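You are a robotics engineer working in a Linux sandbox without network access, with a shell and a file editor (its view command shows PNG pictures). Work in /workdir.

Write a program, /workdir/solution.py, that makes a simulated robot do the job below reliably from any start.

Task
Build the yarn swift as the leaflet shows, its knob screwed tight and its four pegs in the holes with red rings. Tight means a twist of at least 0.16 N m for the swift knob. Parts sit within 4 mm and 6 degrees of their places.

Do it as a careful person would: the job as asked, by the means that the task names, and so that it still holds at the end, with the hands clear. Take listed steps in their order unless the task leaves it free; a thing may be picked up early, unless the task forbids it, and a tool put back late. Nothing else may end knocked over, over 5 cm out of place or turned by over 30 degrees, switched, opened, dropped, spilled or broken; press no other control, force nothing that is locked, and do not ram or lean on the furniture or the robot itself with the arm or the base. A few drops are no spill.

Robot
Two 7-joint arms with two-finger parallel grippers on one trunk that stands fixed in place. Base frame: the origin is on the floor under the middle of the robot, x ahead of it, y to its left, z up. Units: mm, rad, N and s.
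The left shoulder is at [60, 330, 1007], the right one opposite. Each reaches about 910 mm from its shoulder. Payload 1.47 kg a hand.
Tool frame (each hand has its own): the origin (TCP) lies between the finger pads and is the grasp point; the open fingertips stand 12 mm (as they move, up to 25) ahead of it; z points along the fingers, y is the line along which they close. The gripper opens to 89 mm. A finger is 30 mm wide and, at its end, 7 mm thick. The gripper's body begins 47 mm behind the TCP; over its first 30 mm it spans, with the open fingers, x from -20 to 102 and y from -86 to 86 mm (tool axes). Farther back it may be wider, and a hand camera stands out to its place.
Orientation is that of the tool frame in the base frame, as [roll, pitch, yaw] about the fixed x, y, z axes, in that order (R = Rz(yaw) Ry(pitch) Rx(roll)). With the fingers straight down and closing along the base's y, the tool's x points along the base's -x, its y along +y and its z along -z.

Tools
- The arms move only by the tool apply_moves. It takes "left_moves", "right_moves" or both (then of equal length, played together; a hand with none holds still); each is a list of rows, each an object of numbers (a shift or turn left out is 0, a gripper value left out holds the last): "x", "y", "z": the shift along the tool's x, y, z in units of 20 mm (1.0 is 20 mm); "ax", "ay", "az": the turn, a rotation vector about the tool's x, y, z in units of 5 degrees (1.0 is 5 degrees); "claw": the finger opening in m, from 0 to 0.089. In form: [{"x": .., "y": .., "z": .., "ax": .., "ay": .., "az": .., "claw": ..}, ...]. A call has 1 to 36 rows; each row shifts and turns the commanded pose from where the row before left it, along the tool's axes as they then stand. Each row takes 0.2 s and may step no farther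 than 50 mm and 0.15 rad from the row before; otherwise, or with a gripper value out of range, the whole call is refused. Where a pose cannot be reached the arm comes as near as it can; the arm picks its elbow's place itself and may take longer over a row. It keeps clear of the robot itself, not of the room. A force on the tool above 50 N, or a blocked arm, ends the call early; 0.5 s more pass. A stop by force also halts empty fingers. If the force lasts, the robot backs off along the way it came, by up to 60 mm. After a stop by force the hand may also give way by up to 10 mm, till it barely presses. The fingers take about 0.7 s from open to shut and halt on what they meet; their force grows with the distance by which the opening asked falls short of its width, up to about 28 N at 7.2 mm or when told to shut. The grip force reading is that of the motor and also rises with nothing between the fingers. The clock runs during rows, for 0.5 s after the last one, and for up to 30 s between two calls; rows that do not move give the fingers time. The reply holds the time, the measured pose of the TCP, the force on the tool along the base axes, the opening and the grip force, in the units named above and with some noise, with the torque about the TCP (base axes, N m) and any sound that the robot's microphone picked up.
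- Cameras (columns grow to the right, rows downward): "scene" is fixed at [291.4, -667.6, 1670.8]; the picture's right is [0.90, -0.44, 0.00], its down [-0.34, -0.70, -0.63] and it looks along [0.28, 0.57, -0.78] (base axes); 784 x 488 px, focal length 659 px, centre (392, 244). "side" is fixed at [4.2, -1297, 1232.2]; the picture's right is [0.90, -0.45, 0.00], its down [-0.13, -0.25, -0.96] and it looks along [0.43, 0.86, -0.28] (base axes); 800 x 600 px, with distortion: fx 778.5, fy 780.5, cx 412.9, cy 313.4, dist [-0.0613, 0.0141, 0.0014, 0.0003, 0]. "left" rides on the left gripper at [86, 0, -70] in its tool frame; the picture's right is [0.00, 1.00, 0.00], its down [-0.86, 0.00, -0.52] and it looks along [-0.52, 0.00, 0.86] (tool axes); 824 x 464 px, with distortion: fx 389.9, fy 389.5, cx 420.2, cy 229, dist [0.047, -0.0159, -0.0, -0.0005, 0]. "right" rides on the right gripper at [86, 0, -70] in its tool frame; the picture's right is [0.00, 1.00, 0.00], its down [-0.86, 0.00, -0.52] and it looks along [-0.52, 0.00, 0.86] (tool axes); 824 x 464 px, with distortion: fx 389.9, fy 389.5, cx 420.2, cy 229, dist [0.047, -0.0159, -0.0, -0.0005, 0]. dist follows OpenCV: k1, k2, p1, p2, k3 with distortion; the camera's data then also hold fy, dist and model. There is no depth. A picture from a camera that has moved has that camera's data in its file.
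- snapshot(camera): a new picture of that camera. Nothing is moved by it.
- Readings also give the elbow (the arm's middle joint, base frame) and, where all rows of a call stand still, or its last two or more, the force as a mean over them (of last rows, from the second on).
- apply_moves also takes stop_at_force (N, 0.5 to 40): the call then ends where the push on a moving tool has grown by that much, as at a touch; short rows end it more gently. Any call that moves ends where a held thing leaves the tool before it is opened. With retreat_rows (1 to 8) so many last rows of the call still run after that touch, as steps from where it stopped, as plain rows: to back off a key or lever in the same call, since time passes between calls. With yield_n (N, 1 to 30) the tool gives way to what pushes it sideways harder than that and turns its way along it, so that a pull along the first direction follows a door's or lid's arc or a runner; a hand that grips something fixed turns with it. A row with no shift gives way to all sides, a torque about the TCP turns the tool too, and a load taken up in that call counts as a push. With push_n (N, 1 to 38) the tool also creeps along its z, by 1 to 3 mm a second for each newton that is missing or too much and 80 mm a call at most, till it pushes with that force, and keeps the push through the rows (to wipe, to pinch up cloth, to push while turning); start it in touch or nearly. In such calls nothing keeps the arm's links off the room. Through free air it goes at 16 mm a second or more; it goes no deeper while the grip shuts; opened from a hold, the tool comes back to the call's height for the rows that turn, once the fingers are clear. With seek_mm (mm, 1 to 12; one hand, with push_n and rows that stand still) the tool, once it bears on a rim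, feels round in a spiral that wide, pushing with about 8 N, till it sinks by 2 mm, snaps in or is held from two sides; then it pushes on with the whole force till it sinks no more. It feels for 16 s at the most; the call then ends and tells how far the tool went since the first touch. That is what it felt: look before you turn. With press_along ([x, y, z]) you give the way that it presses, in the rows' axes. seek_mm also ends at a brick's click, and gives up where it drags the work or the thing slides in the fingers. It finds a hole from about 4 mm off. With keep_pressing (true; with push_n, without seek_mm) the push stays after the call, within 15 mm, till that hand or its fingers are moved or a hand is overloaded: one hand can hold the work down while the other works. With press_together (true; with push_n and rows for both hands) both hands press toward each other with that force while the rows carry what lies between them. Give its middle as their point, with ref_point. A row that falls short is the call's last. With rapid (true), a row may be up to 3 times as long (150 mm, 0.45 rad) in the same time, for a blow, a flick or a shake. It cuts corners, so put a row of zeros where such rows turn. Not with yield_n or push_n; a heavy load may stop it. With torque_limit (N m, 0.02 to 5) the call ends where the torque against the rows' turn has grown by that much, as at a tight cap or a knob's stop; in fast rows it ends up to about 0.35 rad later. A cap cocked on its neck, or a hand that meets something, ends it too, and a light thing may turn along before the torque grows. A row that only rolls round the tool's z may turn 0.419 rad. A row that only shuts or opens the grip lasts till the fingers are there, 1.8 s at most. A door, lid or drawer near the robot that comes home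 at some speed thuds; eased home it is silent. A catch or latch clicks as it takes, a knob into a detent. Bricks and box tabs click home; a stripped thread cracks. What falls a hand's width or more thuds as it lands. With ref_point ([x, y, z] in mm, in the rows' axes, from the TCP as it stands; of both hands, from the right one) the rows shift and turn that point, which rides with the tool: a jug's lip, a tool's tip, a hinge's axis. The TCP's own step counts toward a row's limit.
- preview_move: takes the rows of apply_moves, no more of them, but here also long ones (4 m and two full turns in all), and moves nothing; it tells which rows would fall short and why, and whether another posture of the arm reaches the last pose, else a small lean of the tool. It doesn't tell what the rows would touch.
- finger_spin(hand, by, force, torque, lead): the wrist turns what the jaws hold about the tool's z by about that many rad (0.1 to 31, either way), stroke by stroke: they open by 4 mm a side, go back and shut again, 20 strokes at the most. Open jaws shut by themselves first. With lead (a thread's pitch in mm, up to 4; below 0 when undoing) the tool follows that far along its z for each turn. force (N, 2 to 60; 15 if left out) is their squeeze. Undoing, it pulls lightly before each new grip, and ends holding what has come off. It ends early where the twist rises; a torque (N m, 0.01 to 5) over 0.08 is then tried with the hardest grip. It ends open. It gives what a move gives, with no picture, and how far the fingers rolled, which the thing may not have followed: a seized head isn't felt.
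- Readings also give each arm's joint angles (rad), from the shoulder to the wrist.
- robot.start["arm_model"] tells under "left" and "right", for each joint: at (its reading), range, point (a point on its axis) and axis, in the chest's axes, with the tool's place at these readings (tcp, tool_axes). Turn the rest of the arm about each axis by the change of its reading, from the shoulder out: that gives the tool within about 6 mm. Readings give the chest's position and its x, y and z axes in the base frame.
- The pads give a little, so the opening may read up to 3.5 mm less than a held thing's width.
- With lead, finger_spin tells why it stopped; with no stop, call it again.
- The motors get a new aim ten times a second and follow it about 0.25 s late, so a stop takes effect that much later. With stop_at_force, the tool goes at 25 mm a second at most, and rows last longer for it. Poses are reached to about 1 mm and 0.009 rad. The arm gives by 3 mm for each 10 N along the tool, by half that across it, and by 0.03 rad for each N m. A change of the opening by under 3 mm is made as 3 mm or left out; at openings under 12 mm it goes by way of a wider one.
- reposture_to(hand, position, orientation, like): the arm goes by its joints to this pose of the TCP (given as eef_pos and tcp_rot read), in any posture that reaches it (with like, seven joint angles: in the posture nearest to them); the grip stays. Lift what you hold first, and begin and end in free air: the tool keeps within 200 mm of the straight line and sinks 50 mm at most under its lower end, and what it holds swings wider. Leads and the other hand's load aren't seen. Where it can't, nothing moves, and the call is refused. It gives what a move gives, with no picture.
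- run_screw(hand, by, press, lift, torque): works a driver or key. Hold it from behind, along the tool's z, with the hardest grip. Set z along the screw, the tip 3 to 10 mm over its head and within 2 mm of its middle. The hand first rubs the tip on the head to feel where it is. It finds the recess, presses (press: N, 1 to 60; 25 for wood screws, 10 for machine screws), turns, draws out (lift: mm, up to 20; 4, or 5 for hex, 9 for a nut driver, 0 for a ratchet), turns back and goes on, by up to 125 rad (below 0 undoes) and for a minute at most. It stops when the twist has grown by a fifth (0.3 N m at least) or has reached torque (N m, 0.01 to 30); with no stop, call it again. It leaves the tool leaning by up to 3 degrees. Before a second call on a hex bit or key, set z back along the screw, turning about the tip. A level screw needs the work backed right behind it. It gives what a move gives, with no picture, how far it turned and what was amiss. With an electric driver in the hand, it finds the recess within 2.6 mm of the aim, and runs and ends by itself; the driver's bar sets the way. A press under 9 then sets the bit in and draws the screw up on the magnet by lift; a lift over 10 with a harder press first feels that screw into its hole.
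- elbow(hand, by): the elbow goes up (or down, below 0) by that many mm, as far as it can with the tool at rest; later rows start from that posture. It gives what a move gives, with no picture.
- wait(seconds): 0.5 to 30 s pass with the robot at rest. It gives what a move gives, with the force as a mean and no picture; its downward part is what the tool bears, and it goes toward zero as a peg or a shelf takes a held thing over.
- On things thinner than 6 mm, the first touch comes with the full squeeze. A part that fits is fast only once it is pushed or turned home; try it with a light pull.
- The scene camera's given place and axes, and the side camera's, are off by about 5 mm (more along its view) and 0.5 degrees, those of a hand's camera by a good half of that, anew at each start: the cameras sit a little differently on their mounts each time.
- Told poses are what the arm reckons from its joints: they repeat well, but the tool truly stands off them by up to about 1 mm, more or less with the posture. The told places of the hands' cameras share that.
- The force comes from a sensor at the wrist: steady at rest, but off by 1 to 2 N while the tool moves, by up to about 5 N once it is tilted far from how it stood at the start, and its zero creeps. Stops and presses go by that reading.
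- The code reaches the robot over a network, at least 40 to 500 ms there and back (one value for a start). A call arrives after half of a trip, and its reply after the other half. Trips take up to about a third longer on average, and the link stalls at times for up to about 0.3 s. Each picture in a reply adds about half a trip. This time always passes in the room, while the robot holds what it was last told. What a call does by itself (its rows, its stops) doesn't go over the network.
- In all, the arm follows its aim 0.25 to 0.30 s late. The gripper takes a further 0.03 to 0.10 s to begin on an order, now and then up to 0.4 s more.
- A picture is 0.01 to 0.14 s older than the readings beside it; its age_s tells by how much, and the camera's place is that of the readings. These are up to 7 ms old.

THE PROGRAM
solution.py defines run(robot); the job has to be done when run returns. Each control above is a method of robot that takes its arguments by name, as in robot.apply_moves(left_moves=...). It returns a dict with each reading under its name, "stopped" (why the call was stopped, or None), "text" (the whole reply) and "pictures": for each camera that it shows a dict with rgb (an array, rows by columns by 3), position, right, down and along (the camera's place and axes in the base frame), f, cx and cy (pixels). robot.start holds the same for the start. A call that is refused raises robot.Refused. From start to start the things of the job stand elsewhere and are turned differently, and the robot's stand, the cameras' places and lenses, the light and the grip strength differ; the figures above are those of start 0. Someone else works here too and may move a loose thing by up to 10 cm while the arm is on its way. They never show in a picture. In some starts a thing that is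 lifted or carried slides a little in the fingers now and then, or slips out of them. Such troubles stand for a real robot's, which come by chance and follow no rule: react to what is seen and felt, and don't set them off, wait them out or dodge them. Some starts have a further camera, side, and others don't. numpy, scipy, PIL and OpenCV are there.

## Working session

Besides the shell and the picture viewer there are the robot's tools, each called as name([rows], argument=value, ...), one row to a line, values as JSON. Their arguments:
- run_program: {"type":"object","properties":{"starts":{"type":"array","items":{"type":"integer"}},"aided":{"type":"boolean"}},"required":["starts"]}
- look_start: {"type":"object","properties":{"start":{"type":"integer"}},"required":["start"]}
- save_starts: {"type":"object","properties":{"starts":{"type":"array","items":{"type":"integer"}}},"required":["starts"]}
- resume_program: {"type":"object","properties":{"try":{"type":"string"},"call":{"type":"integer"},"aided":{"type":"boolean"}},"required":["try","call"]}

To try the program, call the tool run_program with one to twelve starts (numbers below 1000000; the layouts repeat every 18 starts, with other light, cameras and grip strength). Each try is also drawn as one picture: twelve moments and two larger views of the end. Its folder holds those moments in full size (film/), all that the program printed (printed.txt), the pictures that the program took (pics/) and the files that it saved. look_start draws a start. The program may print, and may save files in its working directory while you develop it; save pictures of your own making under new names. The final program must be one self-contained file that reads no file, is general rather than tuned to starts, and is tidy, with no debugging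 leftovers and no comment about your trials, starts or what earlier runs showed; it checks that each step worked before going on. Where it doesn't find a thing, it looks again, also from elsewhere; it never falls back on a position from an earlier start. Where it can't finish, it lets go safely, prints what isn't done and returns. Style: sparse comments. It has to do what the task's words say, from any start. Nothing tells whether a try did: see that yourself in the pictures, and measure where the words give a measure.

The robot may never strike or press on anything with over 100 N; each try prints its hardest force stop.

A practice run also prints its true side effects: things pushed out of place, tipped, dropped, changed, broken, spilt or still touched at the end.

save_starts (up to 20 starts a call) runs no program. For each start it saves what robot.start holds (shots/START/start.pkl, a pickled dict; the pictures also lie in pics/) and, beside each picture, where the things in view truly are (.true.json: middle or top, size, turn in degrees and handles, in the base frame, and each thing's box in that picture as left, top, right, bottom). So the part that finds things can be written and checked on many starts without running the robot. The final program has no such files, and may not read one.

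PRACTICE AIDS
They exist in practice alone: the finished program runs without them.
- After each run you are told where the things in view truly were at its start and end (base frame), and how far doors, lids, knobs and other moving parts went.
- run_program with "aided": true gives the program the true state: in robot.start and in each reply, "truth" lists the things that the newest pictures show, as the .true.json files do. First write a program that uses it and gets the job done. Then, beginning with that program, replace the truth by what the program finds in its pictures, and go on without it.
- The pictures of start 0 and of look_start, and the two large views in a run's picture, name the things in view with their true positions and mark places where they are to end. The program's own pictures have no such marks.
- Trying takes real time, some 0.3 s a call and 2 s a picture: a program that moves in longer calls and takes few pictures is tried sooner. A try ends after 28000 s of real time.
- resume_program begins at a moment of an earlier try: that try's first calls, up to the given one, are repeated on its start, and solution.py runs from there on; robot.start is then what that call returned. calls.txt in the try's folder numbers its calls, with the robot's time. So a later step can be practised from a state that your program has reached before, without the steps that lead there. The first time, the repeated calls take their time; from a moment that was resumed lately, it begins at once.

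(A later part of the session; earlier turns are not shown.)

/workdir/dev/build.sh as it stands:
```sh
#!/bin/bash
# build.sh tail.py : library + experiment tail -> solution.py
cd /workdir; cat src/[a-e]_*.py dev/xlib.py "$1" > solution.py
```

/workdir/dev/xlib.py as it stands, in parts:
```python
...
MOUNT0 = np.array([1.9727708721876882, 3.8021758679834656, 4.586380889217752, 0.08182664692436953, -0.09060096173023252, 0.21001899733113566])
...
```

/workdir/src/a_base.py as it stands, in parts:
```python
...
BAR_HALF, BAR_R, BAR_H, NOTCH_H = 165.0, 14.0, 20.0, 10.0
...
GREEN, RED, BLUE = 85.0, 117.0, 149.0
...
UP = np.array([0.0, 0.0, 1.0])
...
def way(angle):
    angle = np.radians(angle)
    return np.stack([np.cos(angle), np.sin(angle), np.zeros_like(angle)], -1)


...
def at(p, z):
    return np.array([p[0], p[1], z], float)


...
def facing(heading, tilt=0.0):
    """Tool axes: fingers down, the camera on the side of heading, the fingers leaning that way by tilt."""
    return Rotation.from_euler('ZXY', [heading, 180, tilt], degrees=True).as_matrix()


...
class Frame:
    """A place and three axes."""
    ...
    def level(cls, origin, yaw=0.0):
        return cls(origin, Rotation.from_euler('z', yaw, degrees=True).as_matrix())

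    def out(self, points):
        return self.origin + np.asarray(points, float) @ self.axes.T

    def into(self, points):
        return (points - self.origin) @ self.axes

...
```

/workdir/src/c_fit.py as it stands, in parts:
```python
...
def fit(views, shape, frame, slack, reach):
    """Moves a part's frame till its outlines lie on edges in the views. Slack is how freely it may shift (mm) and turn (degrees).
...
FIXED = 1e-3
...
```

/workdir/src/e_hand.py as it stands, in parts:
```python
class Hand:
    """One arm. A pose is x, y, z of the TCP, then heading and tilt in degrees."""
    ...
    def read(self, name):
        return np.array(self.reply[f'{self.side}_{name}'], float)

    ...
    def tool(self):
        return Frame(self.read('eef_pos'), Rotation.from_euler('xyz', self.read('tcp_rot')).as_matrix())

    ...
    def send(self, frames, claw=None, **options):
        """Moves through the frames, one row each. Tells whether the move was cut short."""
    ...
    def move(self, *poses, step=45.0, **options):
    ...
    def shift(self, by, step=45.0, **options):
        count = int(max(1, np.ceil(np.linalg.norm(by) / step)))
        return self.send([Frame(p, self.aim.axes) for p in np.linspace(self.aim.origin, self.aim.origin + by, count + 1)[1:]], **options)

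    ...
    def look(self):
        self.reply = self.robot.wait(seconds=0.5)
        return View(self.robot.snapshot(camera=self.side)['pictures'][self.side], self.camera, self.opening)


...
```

resume_program(try="015_start0", call=87, aided=true)

```text
start 0: the program ran to its end; ended at 888 s after 222 calls; force stops 0; side effects: swift peg2 is still touched; picture: runs/017_start0/film.png
truly, at the start (base frame, mm): swift base middle [671.0, -42.0, 758.0], turned -115.0 degrees; bearing ring middle [459.0, -164.0, 728.0], turned 111.0 degrees; lower swift arm middle [602.0, 215.0, 730.0], turned -2.0 degrees; upper swift arm middle [631.0, -356.0, 730.0], turned -7.0 degrees; swift peg middle [649.0, 114.0, 783.0], turned -73.0 degrees; swift peg middle [711.0, 133.0, 783.0], turned -73.0 degrees; swift peg middle [642.0, -233.0, 783.0], turned -72.0 degrees; swift peg middle [703.0, -213.0, 783.0], turned -72.0 degrees; swift knob middle [539.0, -22.0, 729.0], turned 76.0 degrees; large counterweight middle [465.0, -680.0, 726.0], turned -90.0 degrees; braiding stand top middle [530.0, -505.0, 743.0], turned -90.0 degrees; peg block middle [680.0, 123.0, 732.0], turned -73.0 degrees; rest block middle [530.0, -505.0, 727.0], turned -90.0 degrees; braiding stand leg middle [680.0, -539.0, 821.0], turned -90.0 degrees; braiding stand leg middle [680.0, -471.0, 821.0], turned -90.0 degrees; braiding stand base middle [630.0, -725.0, 747.0], turned -90.0 degrees
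truly, at the end (base frame, mm): swift base middle [657.0, -62.0, 758.0], turned -114.0 degrees; bearing ring middle [657.0, -61.0, 758.0], turned 163.0 degrees; lower swift arm middle [657.0, -61.0, 776.0], turned -48.0 degrees; upper swift arm middle [657.0, -61.0, 776.0], turned 42.0 degrees; swift peg middle [649.0, 114.0, 783.0], turned -73.0 degrees; swift peg middle [711.0, 133.0, 783.0], turned -73.0 degrees; swift peg middle [588.0, -116.0, 860.0], turned -73.0 degrees; swift peg middle [702.0, -213.0, 783.0], turned -71.0 degrees; swift knob middle [657.0, -62.0, 796.0], turned 113.0 degrees; peg block middle [672.0, -223.0, 732.0], turned -71.0 degrees; peg block middle [680.0, 123.0, 732.0], turned -73.0 degrees; leaflet middle [942.0, -115.0, 853.0], turned -97.0 degrees; braiding stand leg middle [680.0, -471.0, 821.0], turned -90.0 degrees; braiding stand leg middle [740.0, -471.0, 821.0], turned -90.0 degrees; braiding stand top middle [530.0, -505.0, 743.0], turned -90.0 degrees; rest block middle [530.0, -505.0, 727.0], turned -90.0 degrees
 [672.9  -40.03] -131.3 11 off [1.41 0.99] [ 3.81  0.63 -6.66] -> [ 1.67  0.68 -7.36] F [-0.9 -1.5  4.9]  6s 
12 seek  [673.34 -39.79] -131.7 9 off [-0.65  1.53] [-1.36  1.48 -5.19] -> [ 0.57 -0.1  -6.37] F [-0.1 -0.8  3.8]  20s 
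13 slide [673.05 -39.65] -132.4 9 off [-0.1  0.7] [ 1.93  0.84 -7.52] -> [-0.39  1.52 -8.3 ] F [-0.4 -1.3  3.9]  6s 
14 seek  [674.28 -39.19] -133.2 8 off [-1.41 -1.42] [-2.22 -1.4  -5.23] -> [-2.1  -1.93 -6.12] F [ 0.1 -0.7  4.4]  20s 
15 slide [674.51 -40.18] -134.6 10 off [-1.07  1.38] [ 0.47  0.63 -5.27] -> [-0.83  1.27 -5.88] F [-1.1 -0.5  3.8]  6s 
16 seek  [674.88 -40.07] -134.6 10 off [0.65 1.26] [-0.92  1.46 -4.16] -> [-0.41  1.3  -4.95] F [ 0.1 -0.7  4.3]  20s 
17 slide [675.08 -40.4 ] -135.8 10 off [ 0.52 -0.34] [ 3.18 -0.19 -5.45] -> [ 1.03 -0.05 -6.08] F [-0.9 -1.2  3.7]  6s 
18 seek  [675.74 -40.15] -135.9 10 off [0.06 0.34] [-0.77  0.49 -5.22] -> [-0.35  0.94 -5.81] F [0.8 0.  3.9]  20s 
19 slide [675.82 -40.  ] -136.7 10 off [ 1.3  -0.22] [ 4.34 -1.07 -5.92] -> [ 3.22 -0.53 -6.82] F [-1.1 -1.4  3.8]  6s 
20 seek  [676.18 -40.13] -136.7 9 off [1.41 0.41] [-0.36  0.47 -4.56] -> [-0.06  0.83 -5.46] F [-0.5 -0.4  3.2]  20s 
21 slide [675.85 -40.57] -136.9 10 off [ 1.19 -0.01] [ 2.69 -0.3  -5.27] -> [ 0.9   0.49 -6.19] F [-0.8 -1.1  3.4]  7s 
22 seek  [675.85 -40.32] -136.5 8 off [ 0.69 -0.58] [-0.44 -0.8  -3.22] -> [-0.19 -0.5  -4.21] F [-1.4 -0.9  4.9]  20s 
23 slide [676.11 -40.53] -137.4 10 off [ 0.08 -1.02] [ 1.29 -1.2  -4.87] -> [-0.88 -0.07 -5.6 ] F [-0.6 -1.   3.5]  6s 
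24 seek  [676.45 -39.77] -137.1 10 off [-1.44 -1.66] [-2.27 -2.44 -4.75] -> [-2.35 -2.87 -5.75] F [-1.1 -1.3  4. ]  20s 
25 slide [676.19 -40.54] -138.0 10 off [ 0.73 -0.16] [ 1.71 -0.78 -5.8 ] -> [-0.05 -0.06 -6.62] F [-0.5 -1.2  3.6]  6s 
26 seek  [676.27 -39.72] -137.8 10 off [1.43 1.21] [ 0.04  1.17 -5.57] -> [-0.18  1.67 -6.86] F [-1.9 -1.   5.3]  20s 
27 slide [676.59 -39.68] -138.0 10 off [-0.41  1.71] [ 0.49  2.33 -3.8 ] -> [-1.37  3.13 -4.84] F [-1.2 -1.5  4.6]  6s 
28 seek  [676.38 -39.53] -137.8 10 off [0.33 0.96] [-0.26  0.29 -5.19] -> [-0.71  0.65 -5.8 ] F [-1.3 -0.3  4.2]  20s 
29 slide [676.75 -40.06] -138.1 10 off [-0.33 -1.09] [ 1.48 -0.15 -5.67] -> [-1.    0.93 -6.1 ] F [-1.2 -1.1  3.5]  6s 
30 seek  [676.43 -39.73] -137.8 10 off [-1.18 -1.15] [-2.33 -1.91 -5.91] -> [-2.1  -2.27 -7.21] F [ 0.  -0.9  3.9]  20s 
31 slide [676.77 -39.29] -138.5 10 off [ 0.37 -1.39] [ 2.25 -2.16 -5.14] -> [ 0.04 -1.62 -6.08] F [-1.3 -1.3  4.8]  6s
```

```bash
cd /workdir && head -22 runs/017_start0/printed.txt | cut -c1-170
```

```text
0 seek  [669.62 -43.01] -130.9 56 off [-0.86 -0.73] [  0.08  -1.4  -16.76] -> [  0.08  -1.4  -16.76] F [ 0.  -0.5  0.5] IN 3s 
1 slide [669.75 -42.85] -131.7 57 off [ 1.13 -1.47] [ 2.99 -2.27 -4.05] -> [ 1.39 -1.06 -4.96] F [-1.3 -1.4  4.2]  6s 
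2 seek  [669.75 -42.88] -131.3 55 off [0.36 0.82] [-0.5   1.53 -4.8 ] -> [  0.02   0.87 -18.  ] F [-0.1 -0.1  1.9] IN 7s stopped in row 3 (right hand): it sank and bears 
3 slide [669.78 -42.59] -130.7 55 off [-1.12 -1.6 ] [  0.97  -1.42 -15.85] -> [  0.97  -1.42 -15.85] F [ 0.6 -0.3  1. ] IN 3s 
4 seek  [669.35 -42.91] -131.7 57 off [-0.81  0.57] [-0.22  0.67 -6.79] -> [  2.08   3.24 -19.56] F [1.4 0.4 4.4] IN 21s 
5 slide [668.66 -44.31] -129.4 5 off [ 0.22 -1.26] [ 2.57 -1.93 -9.14] -> [ 0.66 -1.78 -9.88] F [-1.  -1.2  4.4]  6s 
6 seek  [670.66 -39.02] -128.3 9 off [-0.24  0.61] [-0.91  0.44 -5.46] -> [-1.34  0.75 -7.36] F [-2.1 -1.1  5.2]  20s 
7 slide [671.89 -38.49] -129.1 7 off [-0.28  0.48] [ 0.71  1.25 -6.69] -> [-0.78  1.02 -7.29] F [-0.9 -2.3  4.3]  6s 
8 seek  [672.84 -39.31] -129.6 10 off [1.68 0.66] [ 0.48  0.39 -5.32] -> [ 0.51  1.23 -5.82] F [0.8 1.1 2.8]  20s 
9 slide [673.5  -39.78] -130.8 10 off [-0.39 -1.13] [ 2.3  -0.11 -3.81] -> [ 1.44 -0.02 -4.72] F [-1.5 -1.8  4.9]  6s 
10 seek  [673.39 -39.66] -130.8 9 off [-0.55  0.04] [-1.35 -0.46 -4.34] -> [-2.34 -0.46 -5.35] F [-0.2  0.1  3.2]  20s 
11 slide [672.9  -40.03] -131.3 11 off [1.41 0.99] [ 3.81  0.63 -6.66] -> [ 1.67  0.68 -7.36] F [-0.9 -1.5  4.9]  6s 
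12 seek  [673.34 -39.79] -131.7 9 off [-0.65  1.53] [-1.36  1.48 -5.19] -> [ 0.57 -0.1  -6.37] F [-0.1 -0.8  3.8]  20s 
13 slide [673.05 -39.65] -132.4 9 off [-0.1  0.7] [ 1.93  0.84 -7.52] -> [-0.39  1.52 -8.3 ] F [-0.4 -1.3  3.9]  6s 
14 seek  [674.28 -39.19] -133.2 8 off [-1.41 -1.42] [-2.22 -1.4  -5.23] -> [-2.1  -1.93 -6.12] F [ 0.1 -0.7  4.4]  20s 
15 slide [674.51 -40.18] -134.6 10 off [-1.07  1.38] [ 0.47  0.63 -5.27] -> [-0.83  1.27 -5.88] F [-1.1 -0.5  3.8]  6s 
16 seek  [674.88 -40.07] -134.6 10 off [0.65 1.26] [-0.92  1.46 -4.16] -> [-0.41  1.3  -4.95] F [ 0.1 -0.7  4.3]  20s 
17 slide [675.08 -40.4 ] -135.8 10 off [ 0.52 -0.34] [ 3.18 -0.19 -5.45] -> [ 1.03 -0.05 -6.08] F [-0.9 -1.2  3.7]  6s 
18 seek  [675.74 -40.15] -135.9 10 off [0.06 0.34] [-0.77  0.49 -5.22] -> [-0.35  0.94 -5.81] F [0.8 0.  3.9]  20s 
19 slide [675.82 -40.  ] -136.7 10 off [ 1.3  -0.22] [ 4.34 -1.07 -5.92] -> [ 3.22 -0.53 -6.82] F [-1.1 -1.4  3.8]  6s 
20 seek  [676.18 -40.13] -136.7 9 off [1.41 0.41] [-0.36  0.47 -4.56] -> [-0.06  0.83 -5.46] F [-0.5 -0.4  3.2]  20s 
21 slide [675.85 -40.57] -136.9 10 off [ 1.19 -0.01] [ 2.69 -0.3  -5.27] -> [ 0.9   0.49 -6.19] F [-0.8 -1.1  3.4]  7s 
```

```bash
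cd /workdir && cat > dev/x4.py <<'EOF'
def run(robot):
    R = Hand(robot, 'right'); R.camera.mount = MOUNT0; hd = 60
    tip = np.array([-0.9, 0.5, 76.5])
    bar = Frame.level([670.2, -43, 766.6], -131.1)
    rng = np.random.default_rng(2)
    for k in range(24):
        R.move([*(bar.out([RED, 0, 0])[:2] - 6 * way(hd)[:2]), 888, hd, 0]); v = R.look()
        for reach in (8, 4): bar, m, n = fit([v], bar_shape, Frame.level(at(bar.origin, 766.6), bar.yaw), np.array([1, 1, .05, FIXED, 2, 5]), reach)
        if m < 40: print('lost'); return
        H = bar.out([RED, 0, BAR_H]); off = rng.uniform(-1.5, 1.5, 2); out = bar.axes[:, 0] * [1, 1, 0]
        goal = H + bar.axes[:, :2] @ (off + [0.4 + 1.3, 0]) - facing(hd) @ tip
        R.move([*goal[:2], 867, hd, 0]); t0 = R.reply['t']
        E = lambda: bar.into(R.tool.out(tip)) - [RED, 0, BAR_H]
        e0 = E(); R.reply = robot.wait(seconds=0.5); tr = [e0, E()]
        R.send([R.aim] * 2, push_n=3); tr.append(E())
        for i in range(8):
            if tr[-1][2] < -11: break
            R.shift(-out * 0.7, step=0.35, push_n=3); tr.append(E())
        print(k, bar.origin[:2].round(1), '%.1f' % bar.yaw, 'off', off.round(1), *[t.round(1) for t in tr], 'F', R.read('contact_force'), 'IN' if tr[-1][2] < -11 else '', '%.0fs' % (R.reply['t'] - t0))
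        R.shift(UP * 30, step=6)
    print(R.reply['text'][-300:])
EOF
dev/build.sh dev/x4.py
```

```text
(no output)
```

resume_program(try="015_start0", call=87, aided=true)

```text
start 0: the program ran to its end; ended at 721 s after 338 calls; force stops 0; side effects: swift peg2 is still touched; picture: runs/018_start0/film.png
truly, at the start (base frame, mm): swift base middle [671.0, -42.0, 758.0], turned -115.0 degrees; bearing ring middle [459.0, -164.0, 728.0], turned 111.0 degrees; lower swift arm middle [602.0, 215.0, 730.0], turned -2.0 degrees; upper swift arm middle [631.0, -356.0, 730.0], turned -7.0 degrees; swift peg middle [649.0, 114.0, 783.0], turned -73.0 degrees; swift peg middle [711.0, 133.0, 783.0], turned -73.0 degrees; swift peg middle [642.0, -233.0, 783.0], turned -72.0 degrees; swift peg middle [703.0, -213.0, 783.0], turned -72.0 degrees; swift knob middle [539.0, -22.0, 729.0], turned 76.0 degrees; large counterweight middle [465.0, -680.0, 726.0], turned -90.0 degrees; braiding stand top middle [530.0, -505.0, 743.0], turned -90.0 degrees; peg block middle [680.0, 123.0, 732.0], turned -73.0 degrees; rest block middle [530.0, -505.0, 727.0], turned -90.0 degrees; braiding stand leg middle [680.0, -539.0, 821.0], turned -90.0 degrees; braiding stand leg middle [680.0, -471.0, 821.0], turned -90.0 degrees; braiding stand base middle [630.0, -725.0, 747.0], turned -90.0 degrees
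truly, at the end (base frame, mm): swift base middle [671.0, -42.0, 758.0], turned -115.0 degrees; bearing ring middle [671.0, -42.0, 758.0], turned 162.0 degrees; lower swift arm middle [671.0, -42.0, 776.0], turned -39.0 degrees; upper swift arm middle [671.0, -42.0, 776.0], turned 51.0 degrees; swift peg middle [649.0, 114.0, 783.0], turned -73.0 degrees; swift peg middle [711.0, 133.0, 783.0], turned -73.0 degrees; swift peg middle [599.0, -131.0, 856.0], turned -73.0 degrees; swift peg middle [702.0, -213.0, 783.0], turned -71.0 degrees; swift knob middle [671.0, -42.0, 796.0], turned 111.0 degrees; peg block middle [672.0, -223.0, 732.0], turned -71.0 degrees; peg block middle [680.0, 123.0, 732.0], turned -73.0 degrees; leaflet middle [942.0, -115.0, 853.0], turned -97.0 degrees; braiding stand leg middle [680.0, -471.0, 821.0], turned -90.0 degrees; braiding stand leg middle [740.0, -471.0, 821.0], turned -90.0 degrees; braiding stand top middle [530.0, -505.0, 743.0], turned -90.0 degrees; rest block middle [530.0, -505.0, 727.0], turned -90.0 degrees
.9 -2.  -0.3] [-4.5 -2.3 -2.2] [-4.7 -2.2 -3.6] [-4.9 -2.7 -3.7] [-5.5 -2.6 -4. ] [-5.8 -2.7 -4.1] [-5.5 -2.6 -4.1] [-6.6 -3.1 -3.8] F [ 0.1 -0.7  2.2]  12s
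15 [670.1 -42.1] -128.4 off [-0.9  1.2] [-0.8  1.4  4.3] [-0.8  1.4  4.3] [-0.8  1.4  1.8] [-0.9  1.4 -0.8] [-1.8  0.8 -3.9] [-2.   1.2 -6. ] [-2.3  0.8 -8.9] [ -1.9   0.8 -11.2] F [-1.2 -2.   0.8] IN 8s
16 [669.7 -42.1] -128.2 off [0.5 1. ] [0.8 1.7 6. ] [1.1 1.3 5.5] [1.1 1.6 2.5] [0.2 1.1 0.2] [ 0.2  1.2 -2. ] [-1.2  1.8 -5.2] [-1.4  1.6 -7.5] [-2.3  1.7 -9.5] [ -2.5   1.6 -12.3] F [ 0.4 -0.5 -0.1] IN 10s
17 [670.  -41.8] -127.4 off [ 0.4 -0.3] [ 1.7 -0.5  4.6] [ 1.6 -0.4  5.1] [ 1.7 -0.3  2.9] [ 1.6 -0.1  0.8] [ 0.2 -0.2 -1.9] [ 0.5 -0.3 -3.8] [-0.8 -0.5 -5.8] [-1.1 -0.4 -8.3] [ -1.6  -0.6 -11.1] F [ 0.6  0.2 -0.3] IN 10s
18 [669.6 -42.5] -127.8 off [0.  0.3] [1.7 0.1 5.1] [1.6 0.1 5.5] [1.5 0.3 3.1] [0.5 0.3 0.1] [ 0.4  0.  -2.7] [-0.2 -0.1 -4.4] [-0.4 -0.1 -4.7] [-1.9 -0.5 -6.1] [-1.8 -0.4 -8.7] [ -2.6  -0.6 -11.4] F [ 0.4 -0.3 -0.7] IN 11s
19 [669.7 -41.8] -128.0 off [ 1.1 -0.2] [ 3.4 -0.   5.3] [ 3.6 -0.2  5.1] [ 3.4 -0.1  2.8] [ 2.3 -0.3 -0.1] [ 2.4 -0.3 -2.2] [ 1.4 -0.5 -3.9] [ 1.1 -0.5 -4.9] [ 1.  -0.6 -5.4] [ 0.8 -0.6 -5.7] [ 0.3 -0.6 -5.8] [-1.5 -1.2 -5.7] F [1.1 0.6 0.6]  12s
20 [669.9 -42.4] -128.7 off [1.2 0.3] [2.7 0.5 4. ] [2.8 0.4 4.6] [2.8 0.7 2.7] [ 2.6  0.7 -0.7] [ 2.   0.4 -3.1] [ 1.3  0.6 -4.7] [ 1.2  0.6 -5. ] [ 0.9  0.7 -5.1] [ 0.4  1.3 -5.2] [ 0.   1.5 -5.2] [-0.4  1.3 -5.3] F [-0.2 -0.9  3.1]  12s
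21 [670.1 -42. ] -128.5 off [ 1. -0.] [1.3 0.2 4.3] [1.4 0.3 4.4] [1.4 0.6 1.4] [ 0.2  0.4 -1. ] [ 0.4  0.3 -3.6] [-1.2  0.  -5.4] [-1.1  0.7 -7.4] [ -1.9   0.4 -10.4] [ -2.1   0.3 -12.7] F [ 0.3 -0.3 -0.2] IN 10s
22 [670.1 -42. ] -128.1 off [ 0.6 -0.5] [ 2.1 -0.   5.5] [ 2.  -0.1  5.6] [1.9 0.1 2.3] [ 1.9  0.4 -0.5] [ 1.   0.1 -2.8] [ 0.2  0.3 -4.8] [-1.1 -0.3 -5.9] [-1.2 -0.7 -8.3] [ -1.1  -0.4 -10.3] [ -2.   -0.5 -12.6] F [ 0.4 -0.3  0.2] IN 11s
23 [670.3 -42.2] -128.3 off [ 0.1 -0.9] [ 2.5 -1.1  4.6] [ 2.  -1.1  5.4] [ 1.8 -1.   3. ] [ 0.7 -0.8  0. ] [ 0.7 -1.  -2.1] [-0.7 -1.1 -4.7] [-0.8 -0.6 -5.4] [-1.2 -0.4 -6.2] [ -1.3  -0.8 -10.4] [ -2.1  -0.7 -12.2] F [ 0.5 -0.2  0. ] IN 11s

right_gripper_force: 27.9
right_joint angles: [0.154, 0.44, 0.234, 1.728, -0.119, 0.986, -0.616]
right_elbow: [227.1, -291.9, 1249.8]
right joints allow a turn about the tool's z of: [4.363, -2.967]
chest position: [-0.2, -0.1, 1007.0]
chest axes: [[1.0, 0.0, 0.0], [0.0, 1.0, 0.0], [0.0, 0.0, 1.0]]
```

```bash
cd /workdir && head -14 runs/018_start0/printed.txt | tr -s ' ' | cut -c1-260
```

```text
0 [669.6 -43. ] -130.9 off [-0.7 -0.6] [ 0.6 -0.5 4.7] [ 1. -0.9 4.4] [ 0.7 -0.9 1.7] [ 0.7 -0.8 -0.3] [-0.2 -1.2 -1.8] [-0.3 -1.3 -3.9] [-0.6 -1.1 -6.3] [-0.4 -0.8 -7.5] [ 0. -0.7 -10.3] [ -0.1 -0.7 -10.4] [ -0.4 -0.1 -11.4] F [-3.8 -4.4 2.1] IN 12s
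1 [669.5 -42.9] -131.2 off [ 0.9 -1.2] [-1. -1.9 6.4] [-1. -1.8 5.1] [-0.5 -2. 2.8] [-1.3 -2. 0.3] [-1.7 -2.4 -2.1] [-1.9 -2.2 -3.5] [-2.4 -2.5 -4. ] [-2.9 -1.7 -4.6] [-3.4 -1.5 -4.6] [-4.2 -1.5 -4.2] [-4.8 -1.3 -4.2] F [-0.8 -1. 2.8] 12s
2 [669.7 -42.6] -131.1 off [0.3 0.7] [0.4 0.1 3.9] [0.8 0.2 3.8] [1.1 0.2 1.3] [-0.2 -0.1 -1.4] [ 0.2 0.1 -4.1] [-0.6 0.9 -6. ] [-0.4 0.7 -8. ] [-0.4 0.5 -8.9] [ -0.1 1.5 -10.3] [ -0.2 1.8 -11.6] F [-3.8 -4.9 2.7] IN 11s
3 [669.4 -42.7] -130.7 off [-0.9 -1.3] [-3. -1.6 5.6] [-2.4 -1.9 5.5] [-2.3 -2.7 2.5] [-2.7 -2.3 0.5] [-3.7 -2.5 -1.2] [-4. -2.2 -3.3] [-4.1 -2.4 -3.7] [-5.4 -2. -3.9] [-5.6 -2. -3.9] [-5.9 -1.8 -4.1] [-6.4 -1.7 -3.8] F [-0.8 -1.3 3.3] 12s
4 [669.9 -42.6] -130.7 off [-0.7 0.5] [0.1 0.4 3.2] [0.1 0.5 3.6] [-0.2 0.9 1.3] [-0.1 0.6 -1.1] [-0.7 0.6 -3.9] [-0.5 1.3 -6.2] [-0.5 1.5 -7.3] [-0.3 1.5 -8.8] [ -0.2 1.8 -10. ] [ -0.2 1.9 -11. ] [ -0.4 2.1 -11. ] F [-3.5 -4.7 2.1] 12s
5 [669.4 -42.5] -129.8 off [ 0.2 -1. ] [-1.9 -1.7 5.3] [-1.9 -1.5 5.5] [-1.8 -1.5 2.8] [-2.4 -1.5 0.6] [-3.1 -1.6 -1.7] [-3.7 -1.6 -3.2] [-4.1 -1.3 -3.9] [-4.3 -1.4 -4. ] [-5. -0.8 -4.1] [-5.3 -0.5 -4.1] [-5.6 -0.5 -4.1] F [-0.9 -1. 3.3] 12s
6 [670.1 -42.5] -129.7 off [-0.2 0.5] [-0.3 -0.3 5.5] [ 0.4 -0.4 5.1] [-0.1 -0.4 2.5] [-1.4 -0.4 0. ] [-1. -0.5 -2.9] [-0.8 0.3 -4.6] [-0.9 0.3 -4.8] [-1. 0.5 -5. ] [-1.1 0.7 -5. ] [-1.3 0.7 -4.9] [-1.6 0.4 -4.5] F [-2.5 -3.9 3. ] 12s
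7 [670. -42.4] -129.5 off [-0.2 0.4] [-2.2 0.7 5.2] [-2.6 0.6 4.3] [-2.5 0.6 2.1] [-2.4 0.8 -0. ] [-3.9 0. -2.7] [-3.3 0.3 -3.9] [-4.1 1. -4.2] [-4.4 1.3 -4.3] [-4.7 1.3 -4.4] [-5. 1.2 -4.6] [-6.5 0.9 -4. ] F [-0.4 -1.1 2. ] 12s
8 [669.9 -42.4] -129.2 off [1.4 0.5] [2.1 0.9 5.7] [2.5 0.7 4.2] [2.3 0.7 1.8] [ 2.2 0.7 -0.4] [ 0.9 0.7 -2.6] [ 0.3 0.4 -5. ] [ 0.5 1.5 -8.1] [ -0.5 1.4 -10.8] [ -1.3 1.3 -13.3] F [ 0.1 -0.9 0.6] IN 10s
9 [670.1 -42.3] -128.7 off [-0.3 -0.9] [ 1.1 -0.5 6. ] [ 1.6 -1. 5.6] [ 1.4 -0.8 2.8] [ 1.3 -0.7 0.6] [ 0.2 -0.8 -2. ] [ 0.2 -0.7 -4.4] [-0.5 -0.1 -7.2] [-0.8 -0.3 -9.9] [ -0.5 -0.4 -11.9] F [-1.5 -2.2 1.1] IN 10s
10 [669.8 -42.8] -128.8 off [-0.5 0. ] [-0.3 -0. 4.7] [-0.2 0. 4.8] [-0.2 -0.1 2.6] [-0.6 0.1 -0.4] [-1.3 -0.4 -2.6] [-1.3 0.5 -6.5] [-1.4 0.1 -8.7] [-1.2 0.6 -9.9] [ -0.8 1.4 -11.4] F [-2.7 -3.4 1.4] IN 10s
11 [669.8 -42.9] -128.5 off [1.2 0.8] [0.6 0.2 4.6] [0.4 0.5 5. ] [0.5 0.2 2.2] [-1. 0.3 -0.3] [-0.9 0.1 -3.2] [-1.6 0.1 -6.2] [-1.7 0.1 -8.4] [ -1.3 1. -11.1] F [-1.2 -2.3 1.1] IN 9s
12 [669.7 -42.4] -128.3 off [-0.5 1.3] [-0.4 0.4 4.9] [-0.6 0.6 5.2] [-0.8 0.9 2.8] [-0.8 0.8 0.4] [-1.7 0.7 -2.8] [-1.5 0.8 -4.7] [-1.3 1.5 -4.8] [-1.4 1.8 -4.9] [-1.7 1.8 -4.9] [-2. 2.1 -4.8] [-2.7 2.4 -4.2] F [-2.8 -4. 2.6] 12s
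13 [670.4 -42.3] -127.6 off [-0.1 0.6] [-1.6 -0.9 4.9] [-1.1 -0.4 4.6] [-1.4 -0.4 2.1] [-1.4 -0.6 -0.7] [-1.5 -0.9 -3.2] [-1.4 -0.7 -4.9] [-1.1 -0.6 -6.8] [-1.3 -0.6 -7.3] [-1.1 -0.3 -8.3] [-1.5 -0.2 -8.8] [-2.1 0.3 -9.3] F [-3.3 -4.6 2.1] 12s
```

```bash
cd /workdir; ls; ls src dev; wc -l src/*; cat src/a_base.py src/b_view.py
```

```text
dev
pics
runs
shots
solution.py
src
start0
v
dev:
build.sh
cam.py
data.py
lib0.py
lib1.py
lib2.py
m1.py
m2.py
m3.py
mont.py
plot_layouts.py
t1.py
t2.py
t3.py
t4.py
t5.py
t6.py
t7.py
x1.py
x2.py
x3.py
x4.py
xlib.py

src:
a_base.py
b_view.py
c_fit.py
d_search.py
e_hand.py
  101 src/a_base.py
  113 src/b_view.py
  101 src/c_fit.py
  141 src/d_search.py
   80 src/e_hand.py
  536 total
"""Builds the yarn swift: bearing ring, lower arm, upper arm, knob, then four pegs in the red-ringed holes."""
import itertools

import cv2
import numpy as np
from scipy import ndimage
from scipy.optimize import least_squares
from scipy.spatial.transform import Rotation

# Sizes of the parts in mm. The swift's arms are called bars here, to tell them from the robot's.
BASE_R, BASE_H, SPINDLE_R, SHOULDER_H, STUD_H = 71.0, 30.0, 5.0, 67.0, 76.0
RING_R, RING_H = 21.0, 16.0
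KNOB_R, KNOB_H = 16.0, 18.0
BAR_HALF, BAR_R, BAR_H, NOTCH_H = 165.0, 14.0, 20.0, 10.0
HOLE_R, MARK_R = 5.4, 11.5
GREEN, RED, BLUE = 85.0, 117.0, 149.0
PEG_R, PEG_H, HEAD_R, HEAD_H, TENON_R, TENON_H, PEG_PITCH = 8.0, 106.0, 9.5, 100.7, 5.0, 14.0, 64.0
BLOCK_HALF, BLOCK_R, BLOCK_H = 60.0, 25.0, 24.0
CROSS_H = BASE_H + RING_H + BAR_H
UP = np.array([0.0, 0.0, 1.0])

# A hand's camera in its tool frame.
CAMERA_AT = np.array([86.0, 0.0, -70.0])
CAMERA_AXES = np.array([[0, 1, 0], [-0.8555, 0, -0.5178], [-0.5178, 0, 0.8555]])


class Trouble(Exception):
    """A step went wrong; it may be tried again."""


def way(angle):
    angle = np.radians(angle)
    return np.stack([np.cos(angle), np.sin(angle), np.zeros_like(angle)], -1)


def bearing(v):
    return np.degrees(np.arctan2(v[..., 1], v[..., 0]))


def wrap(angle, period=360.0):
    return (angle + period / 2) % period - period / 2


def apart(a, b):
    return np.hypot(a[..., 0] - b[..., 0], a[..., 1] - b[..., 1])


def unit(v):
    return v / np.linalg.norm(v, axis=-1, keepdims=True)


def at(p, z):
    return np.array([p[0], p[1], z], float)


def ramp(x, low, high):
    return np.clip((x - low) / (high - low), 0, 1)


def facing(heading, tilt=0.0):
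    """Tool axes: fingers down, the camera on the side of heading, the fingers leaning that way by tilt."""
    return Rotation.from_euler('ZXY', [heading, 180, tilt], degrees=True).as_matrix()


def fingertips(opening):
    """How far the fingertips stand ahead of the TCP."""
    return np.sqrt(55 ** 2 - (opening / 2 - 9) ** 2) - 30


class Frame:
    """A place and three axes."""

    def __init__(self, origin, axes=None):
        self.origin = np.array(origin, float)
        self.axes = np.eye(3) if axes is None else axes

    @classmethod
    def level(cls, origin, yaw=0.0):
        return cls(origin, Rotation.from_euler('z', yaw, degrees=True).as_matrix())

    def out(self, points):
        return self.origin + np.asarray(points, float) @ self.axes.T

    def into(self, points):
        return (points - self.origin) @ self.axes

    def carry(self, frame):
        return Frame(self.out(frame.origin), self.axes @ frame.axes)

    def relative(self, frame):
        return Frame(self.into(frame.origin), self.axes.T @ frame.axes)

    @property
    def yaw(self):
        return bearing(self.axes[:, 0])

    @property
    def lean(self):
        return np.degrees(np.arccos(np.clip(self.axes[2, 2], -1, 1)))


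class Camera:
    """What is learnt about a hand's camera: how it sits on its mount, and how the table's colour looks to it."""

    def __init__(self):
        self.mount = np.zeros(6)
        self.table = None


class View:
    """A hand's picture as warmth, greenness and lightness, each relative to the table."""

    def __init__(self, picture, camera, opening):
        self.camera = camera
        self.told = np.array(picture['position'], float), np.array([picture[k] for k in ('right', 'down', 'along')], float)
        self.lens = np.array([[picture['f'], 0, picture['cx']], [0, picture.get('fy', picture['f']), picture['cy']], [0, 0, 1.0]])
        self.dist = np.array(picture.get('dist', [0] * 5), float)
        axes = self.told[1].T @ CAMERA_AXES
        self.tool = Frame(self.told[0] - axes @ CAMERA_AT, axes)
        self.set_mount(camera.mount)
        r, g, b = cv2.split(np.log(cv2.GaussianBlur(np.asarray(picture['rgb'], np.float32), (0, 0), 0.7) + 6))
        colour = np.dstack([r - b, g - (r + b) / 2, (r + g + b) / 3])
        self.clear = np.ones(r.shape, np.float32)
        self.hide_fingers(opening)
        self.warm, self.green, self.light = cv2.split(colour - self.table_colour(colour))

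    def set_mount(self, mount):
        place, axes = self.told
        self.place = place + mount[:3] @ axes
        self.axes = Rotation.from_rotvec(mount[3:], degrees=True).as_matrix() @ axes

    def table_colour(self, colour):
        px = cv2.blur(colour, (5, 5))[::4, ::4][self.clear[::4, ::4] > 0]
        if self.camera.table is None:
            green = px[(px[:, 1] - 0.15 * px[:, 0] > 0.085) & (px[:, 1] < 0.22)]
            self.camera.table = np.median(green if len(green) > 200 else px, 0)
        for _ in range(3):
            off = px - self.camera.table
            green = px[(np.abs(off[:, 0]) < 0.13) & (np.abs(off[:, 1]) < 0.045)]
            if len(green) > 1000:
                self.camera.table = np.median(green, 0)
        return self.camera.table

    def hide_fingers(self, opening):
        for side, (front, back, thick) in itertools.product((-1, 1), ((2, -30, 12), (-22, -60, 20), (-46, -66, 42))):
            y, z = side * (opening / 2 + np.array([-2, thick])), fingertips(opening) + np.array([front, back])
            self.hide(self.tool.out(list(itertools.product((-18, 18), y, z))))

    def hide(self, points):
        hull = cv2.convexHull(np.clip(self.project(points), -3000, 3000).astype(np.int32))
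        cv2.fillConvexPoly(self.clear, hull, 0.0)

    def project(self, points):
        p = (points - self.place) @ self.axes.T
        x, y = (np.clip(p[..., k] / np.maximum(p[..., 2], 1e-3), -1.4, 1.4) for k in (0, 1))
        k1, k2, p1, p2, k3 = self.dist
        r2 = x * x + y * y
        k = 1 + r2 * (k1 + r2 * (k2 + r2 * k3))
        u = x * k + 2 * p1 * x * y + p2 * (r2 + 2 * x * x)
        v = y * k + 2 * p2 * x * y + p1 * (r2 + 2 * y * y)
        return np.stack([u, v], -1) * np.diag(self.lens)[:2] + self.lens[:2, 2]

    def rays(self, pixels):
        flat = cv2.undistortPoints(np.array(pixels, float).reshape(-1, 1, 2), self.lens, self.dist)[:, 0]
        return unit(np.c_[flat, np.ones(len(flat))] @ self.axes)

    def on_level(self, rays, z):
        return self.place + rays * (z - self.place[2]) / rays[..., 2:]

    def grain(self, point):
        """The size of a pixel at this point."""
        return np.linalg.norm(point - self.place) / self.lens[0, 0]

    def sample(self, points, *images):
        """Each image at these points, and last whether the point is in clear view."""
        uv = self.project(points).astype(np.float32)
        grid = uv.reshape(-1, uv.shape[-2], 2)
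        return [cv2.remap(image, grid, None, cv2.INTER_LINEAR).reshape(uv.shape[:-1]) for image in (*images, self.clear)]

    def edges(self, image, points, outward, reach):
        """Rays to where the image falls most steeply going outward near each point; which have such a fall; which are in view."""
        pixel = self.grain(points.mean(0))
        steps = np.arange(-reach - 2 * pixel, reach + 2.1 * pixel, pixel / 2)
        values, clear = self.sample(points[:, None] + steps[:, None] * outward[:, None], image)
        fall = -7 * ndimage.gaussian_filter1d(values, 1.5, axis=1, order=1, mode='nearest')
        fall[ndimage.minimum_filter1d(clear, 9, axis=1) < 0.99] = 0
        rows, k = np.arange(len(points)), 3 + np.argmax(fall[:, 3:-3], 1)
        before, peak, after = fall[rows, k - 1], fall[rows, k], fall[rows, k + 1]
        good = (peak > 0.12) & (peak >= before) & (peak >= after) & (before * after > 0)
        shift = steps[k] + pixel / 4 * (before - after) / np.minimum(before - 2 * peak + after, -1e-9)
        return unit(points + np.where(good, shift, 0)[:, None] * outward - self.place), good, clear.min(1) > 0.99

    def mix(self, warm, green, light):
        return warm * self.warm + green * self.green + light * self.light

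    def walnut(self):
        return ramp(self.warm, 0.14, 0.28) * ramp(0.1 * self.warm - self.green, 0.11, 0.15)

    def beech(self):
        return ramp(self.warm, 0.3, 0.42) * ramp(0.1 * self.warm - self.green, 0.15, 0.11)

    def grey(self):
        return ramp(np.abs(self.warm - 0.03), 0.25, 0.15) * ramp(-self.green, 0.04, 0.08) * ramp(-self.green, 0.22, 0.17)

    def white(self):
        return self.grey() * ramp(self.light, -0.05, 0.2)

    def black(self):
        return self.grey() * ramp(self.light, 0.1, -0.1)

    def bare(self):
        return ramp(np.abs(self.warm), 0.25, 0.15) * ramp(np.abs(self.green - 0.01), 0.075, 0.045)
```

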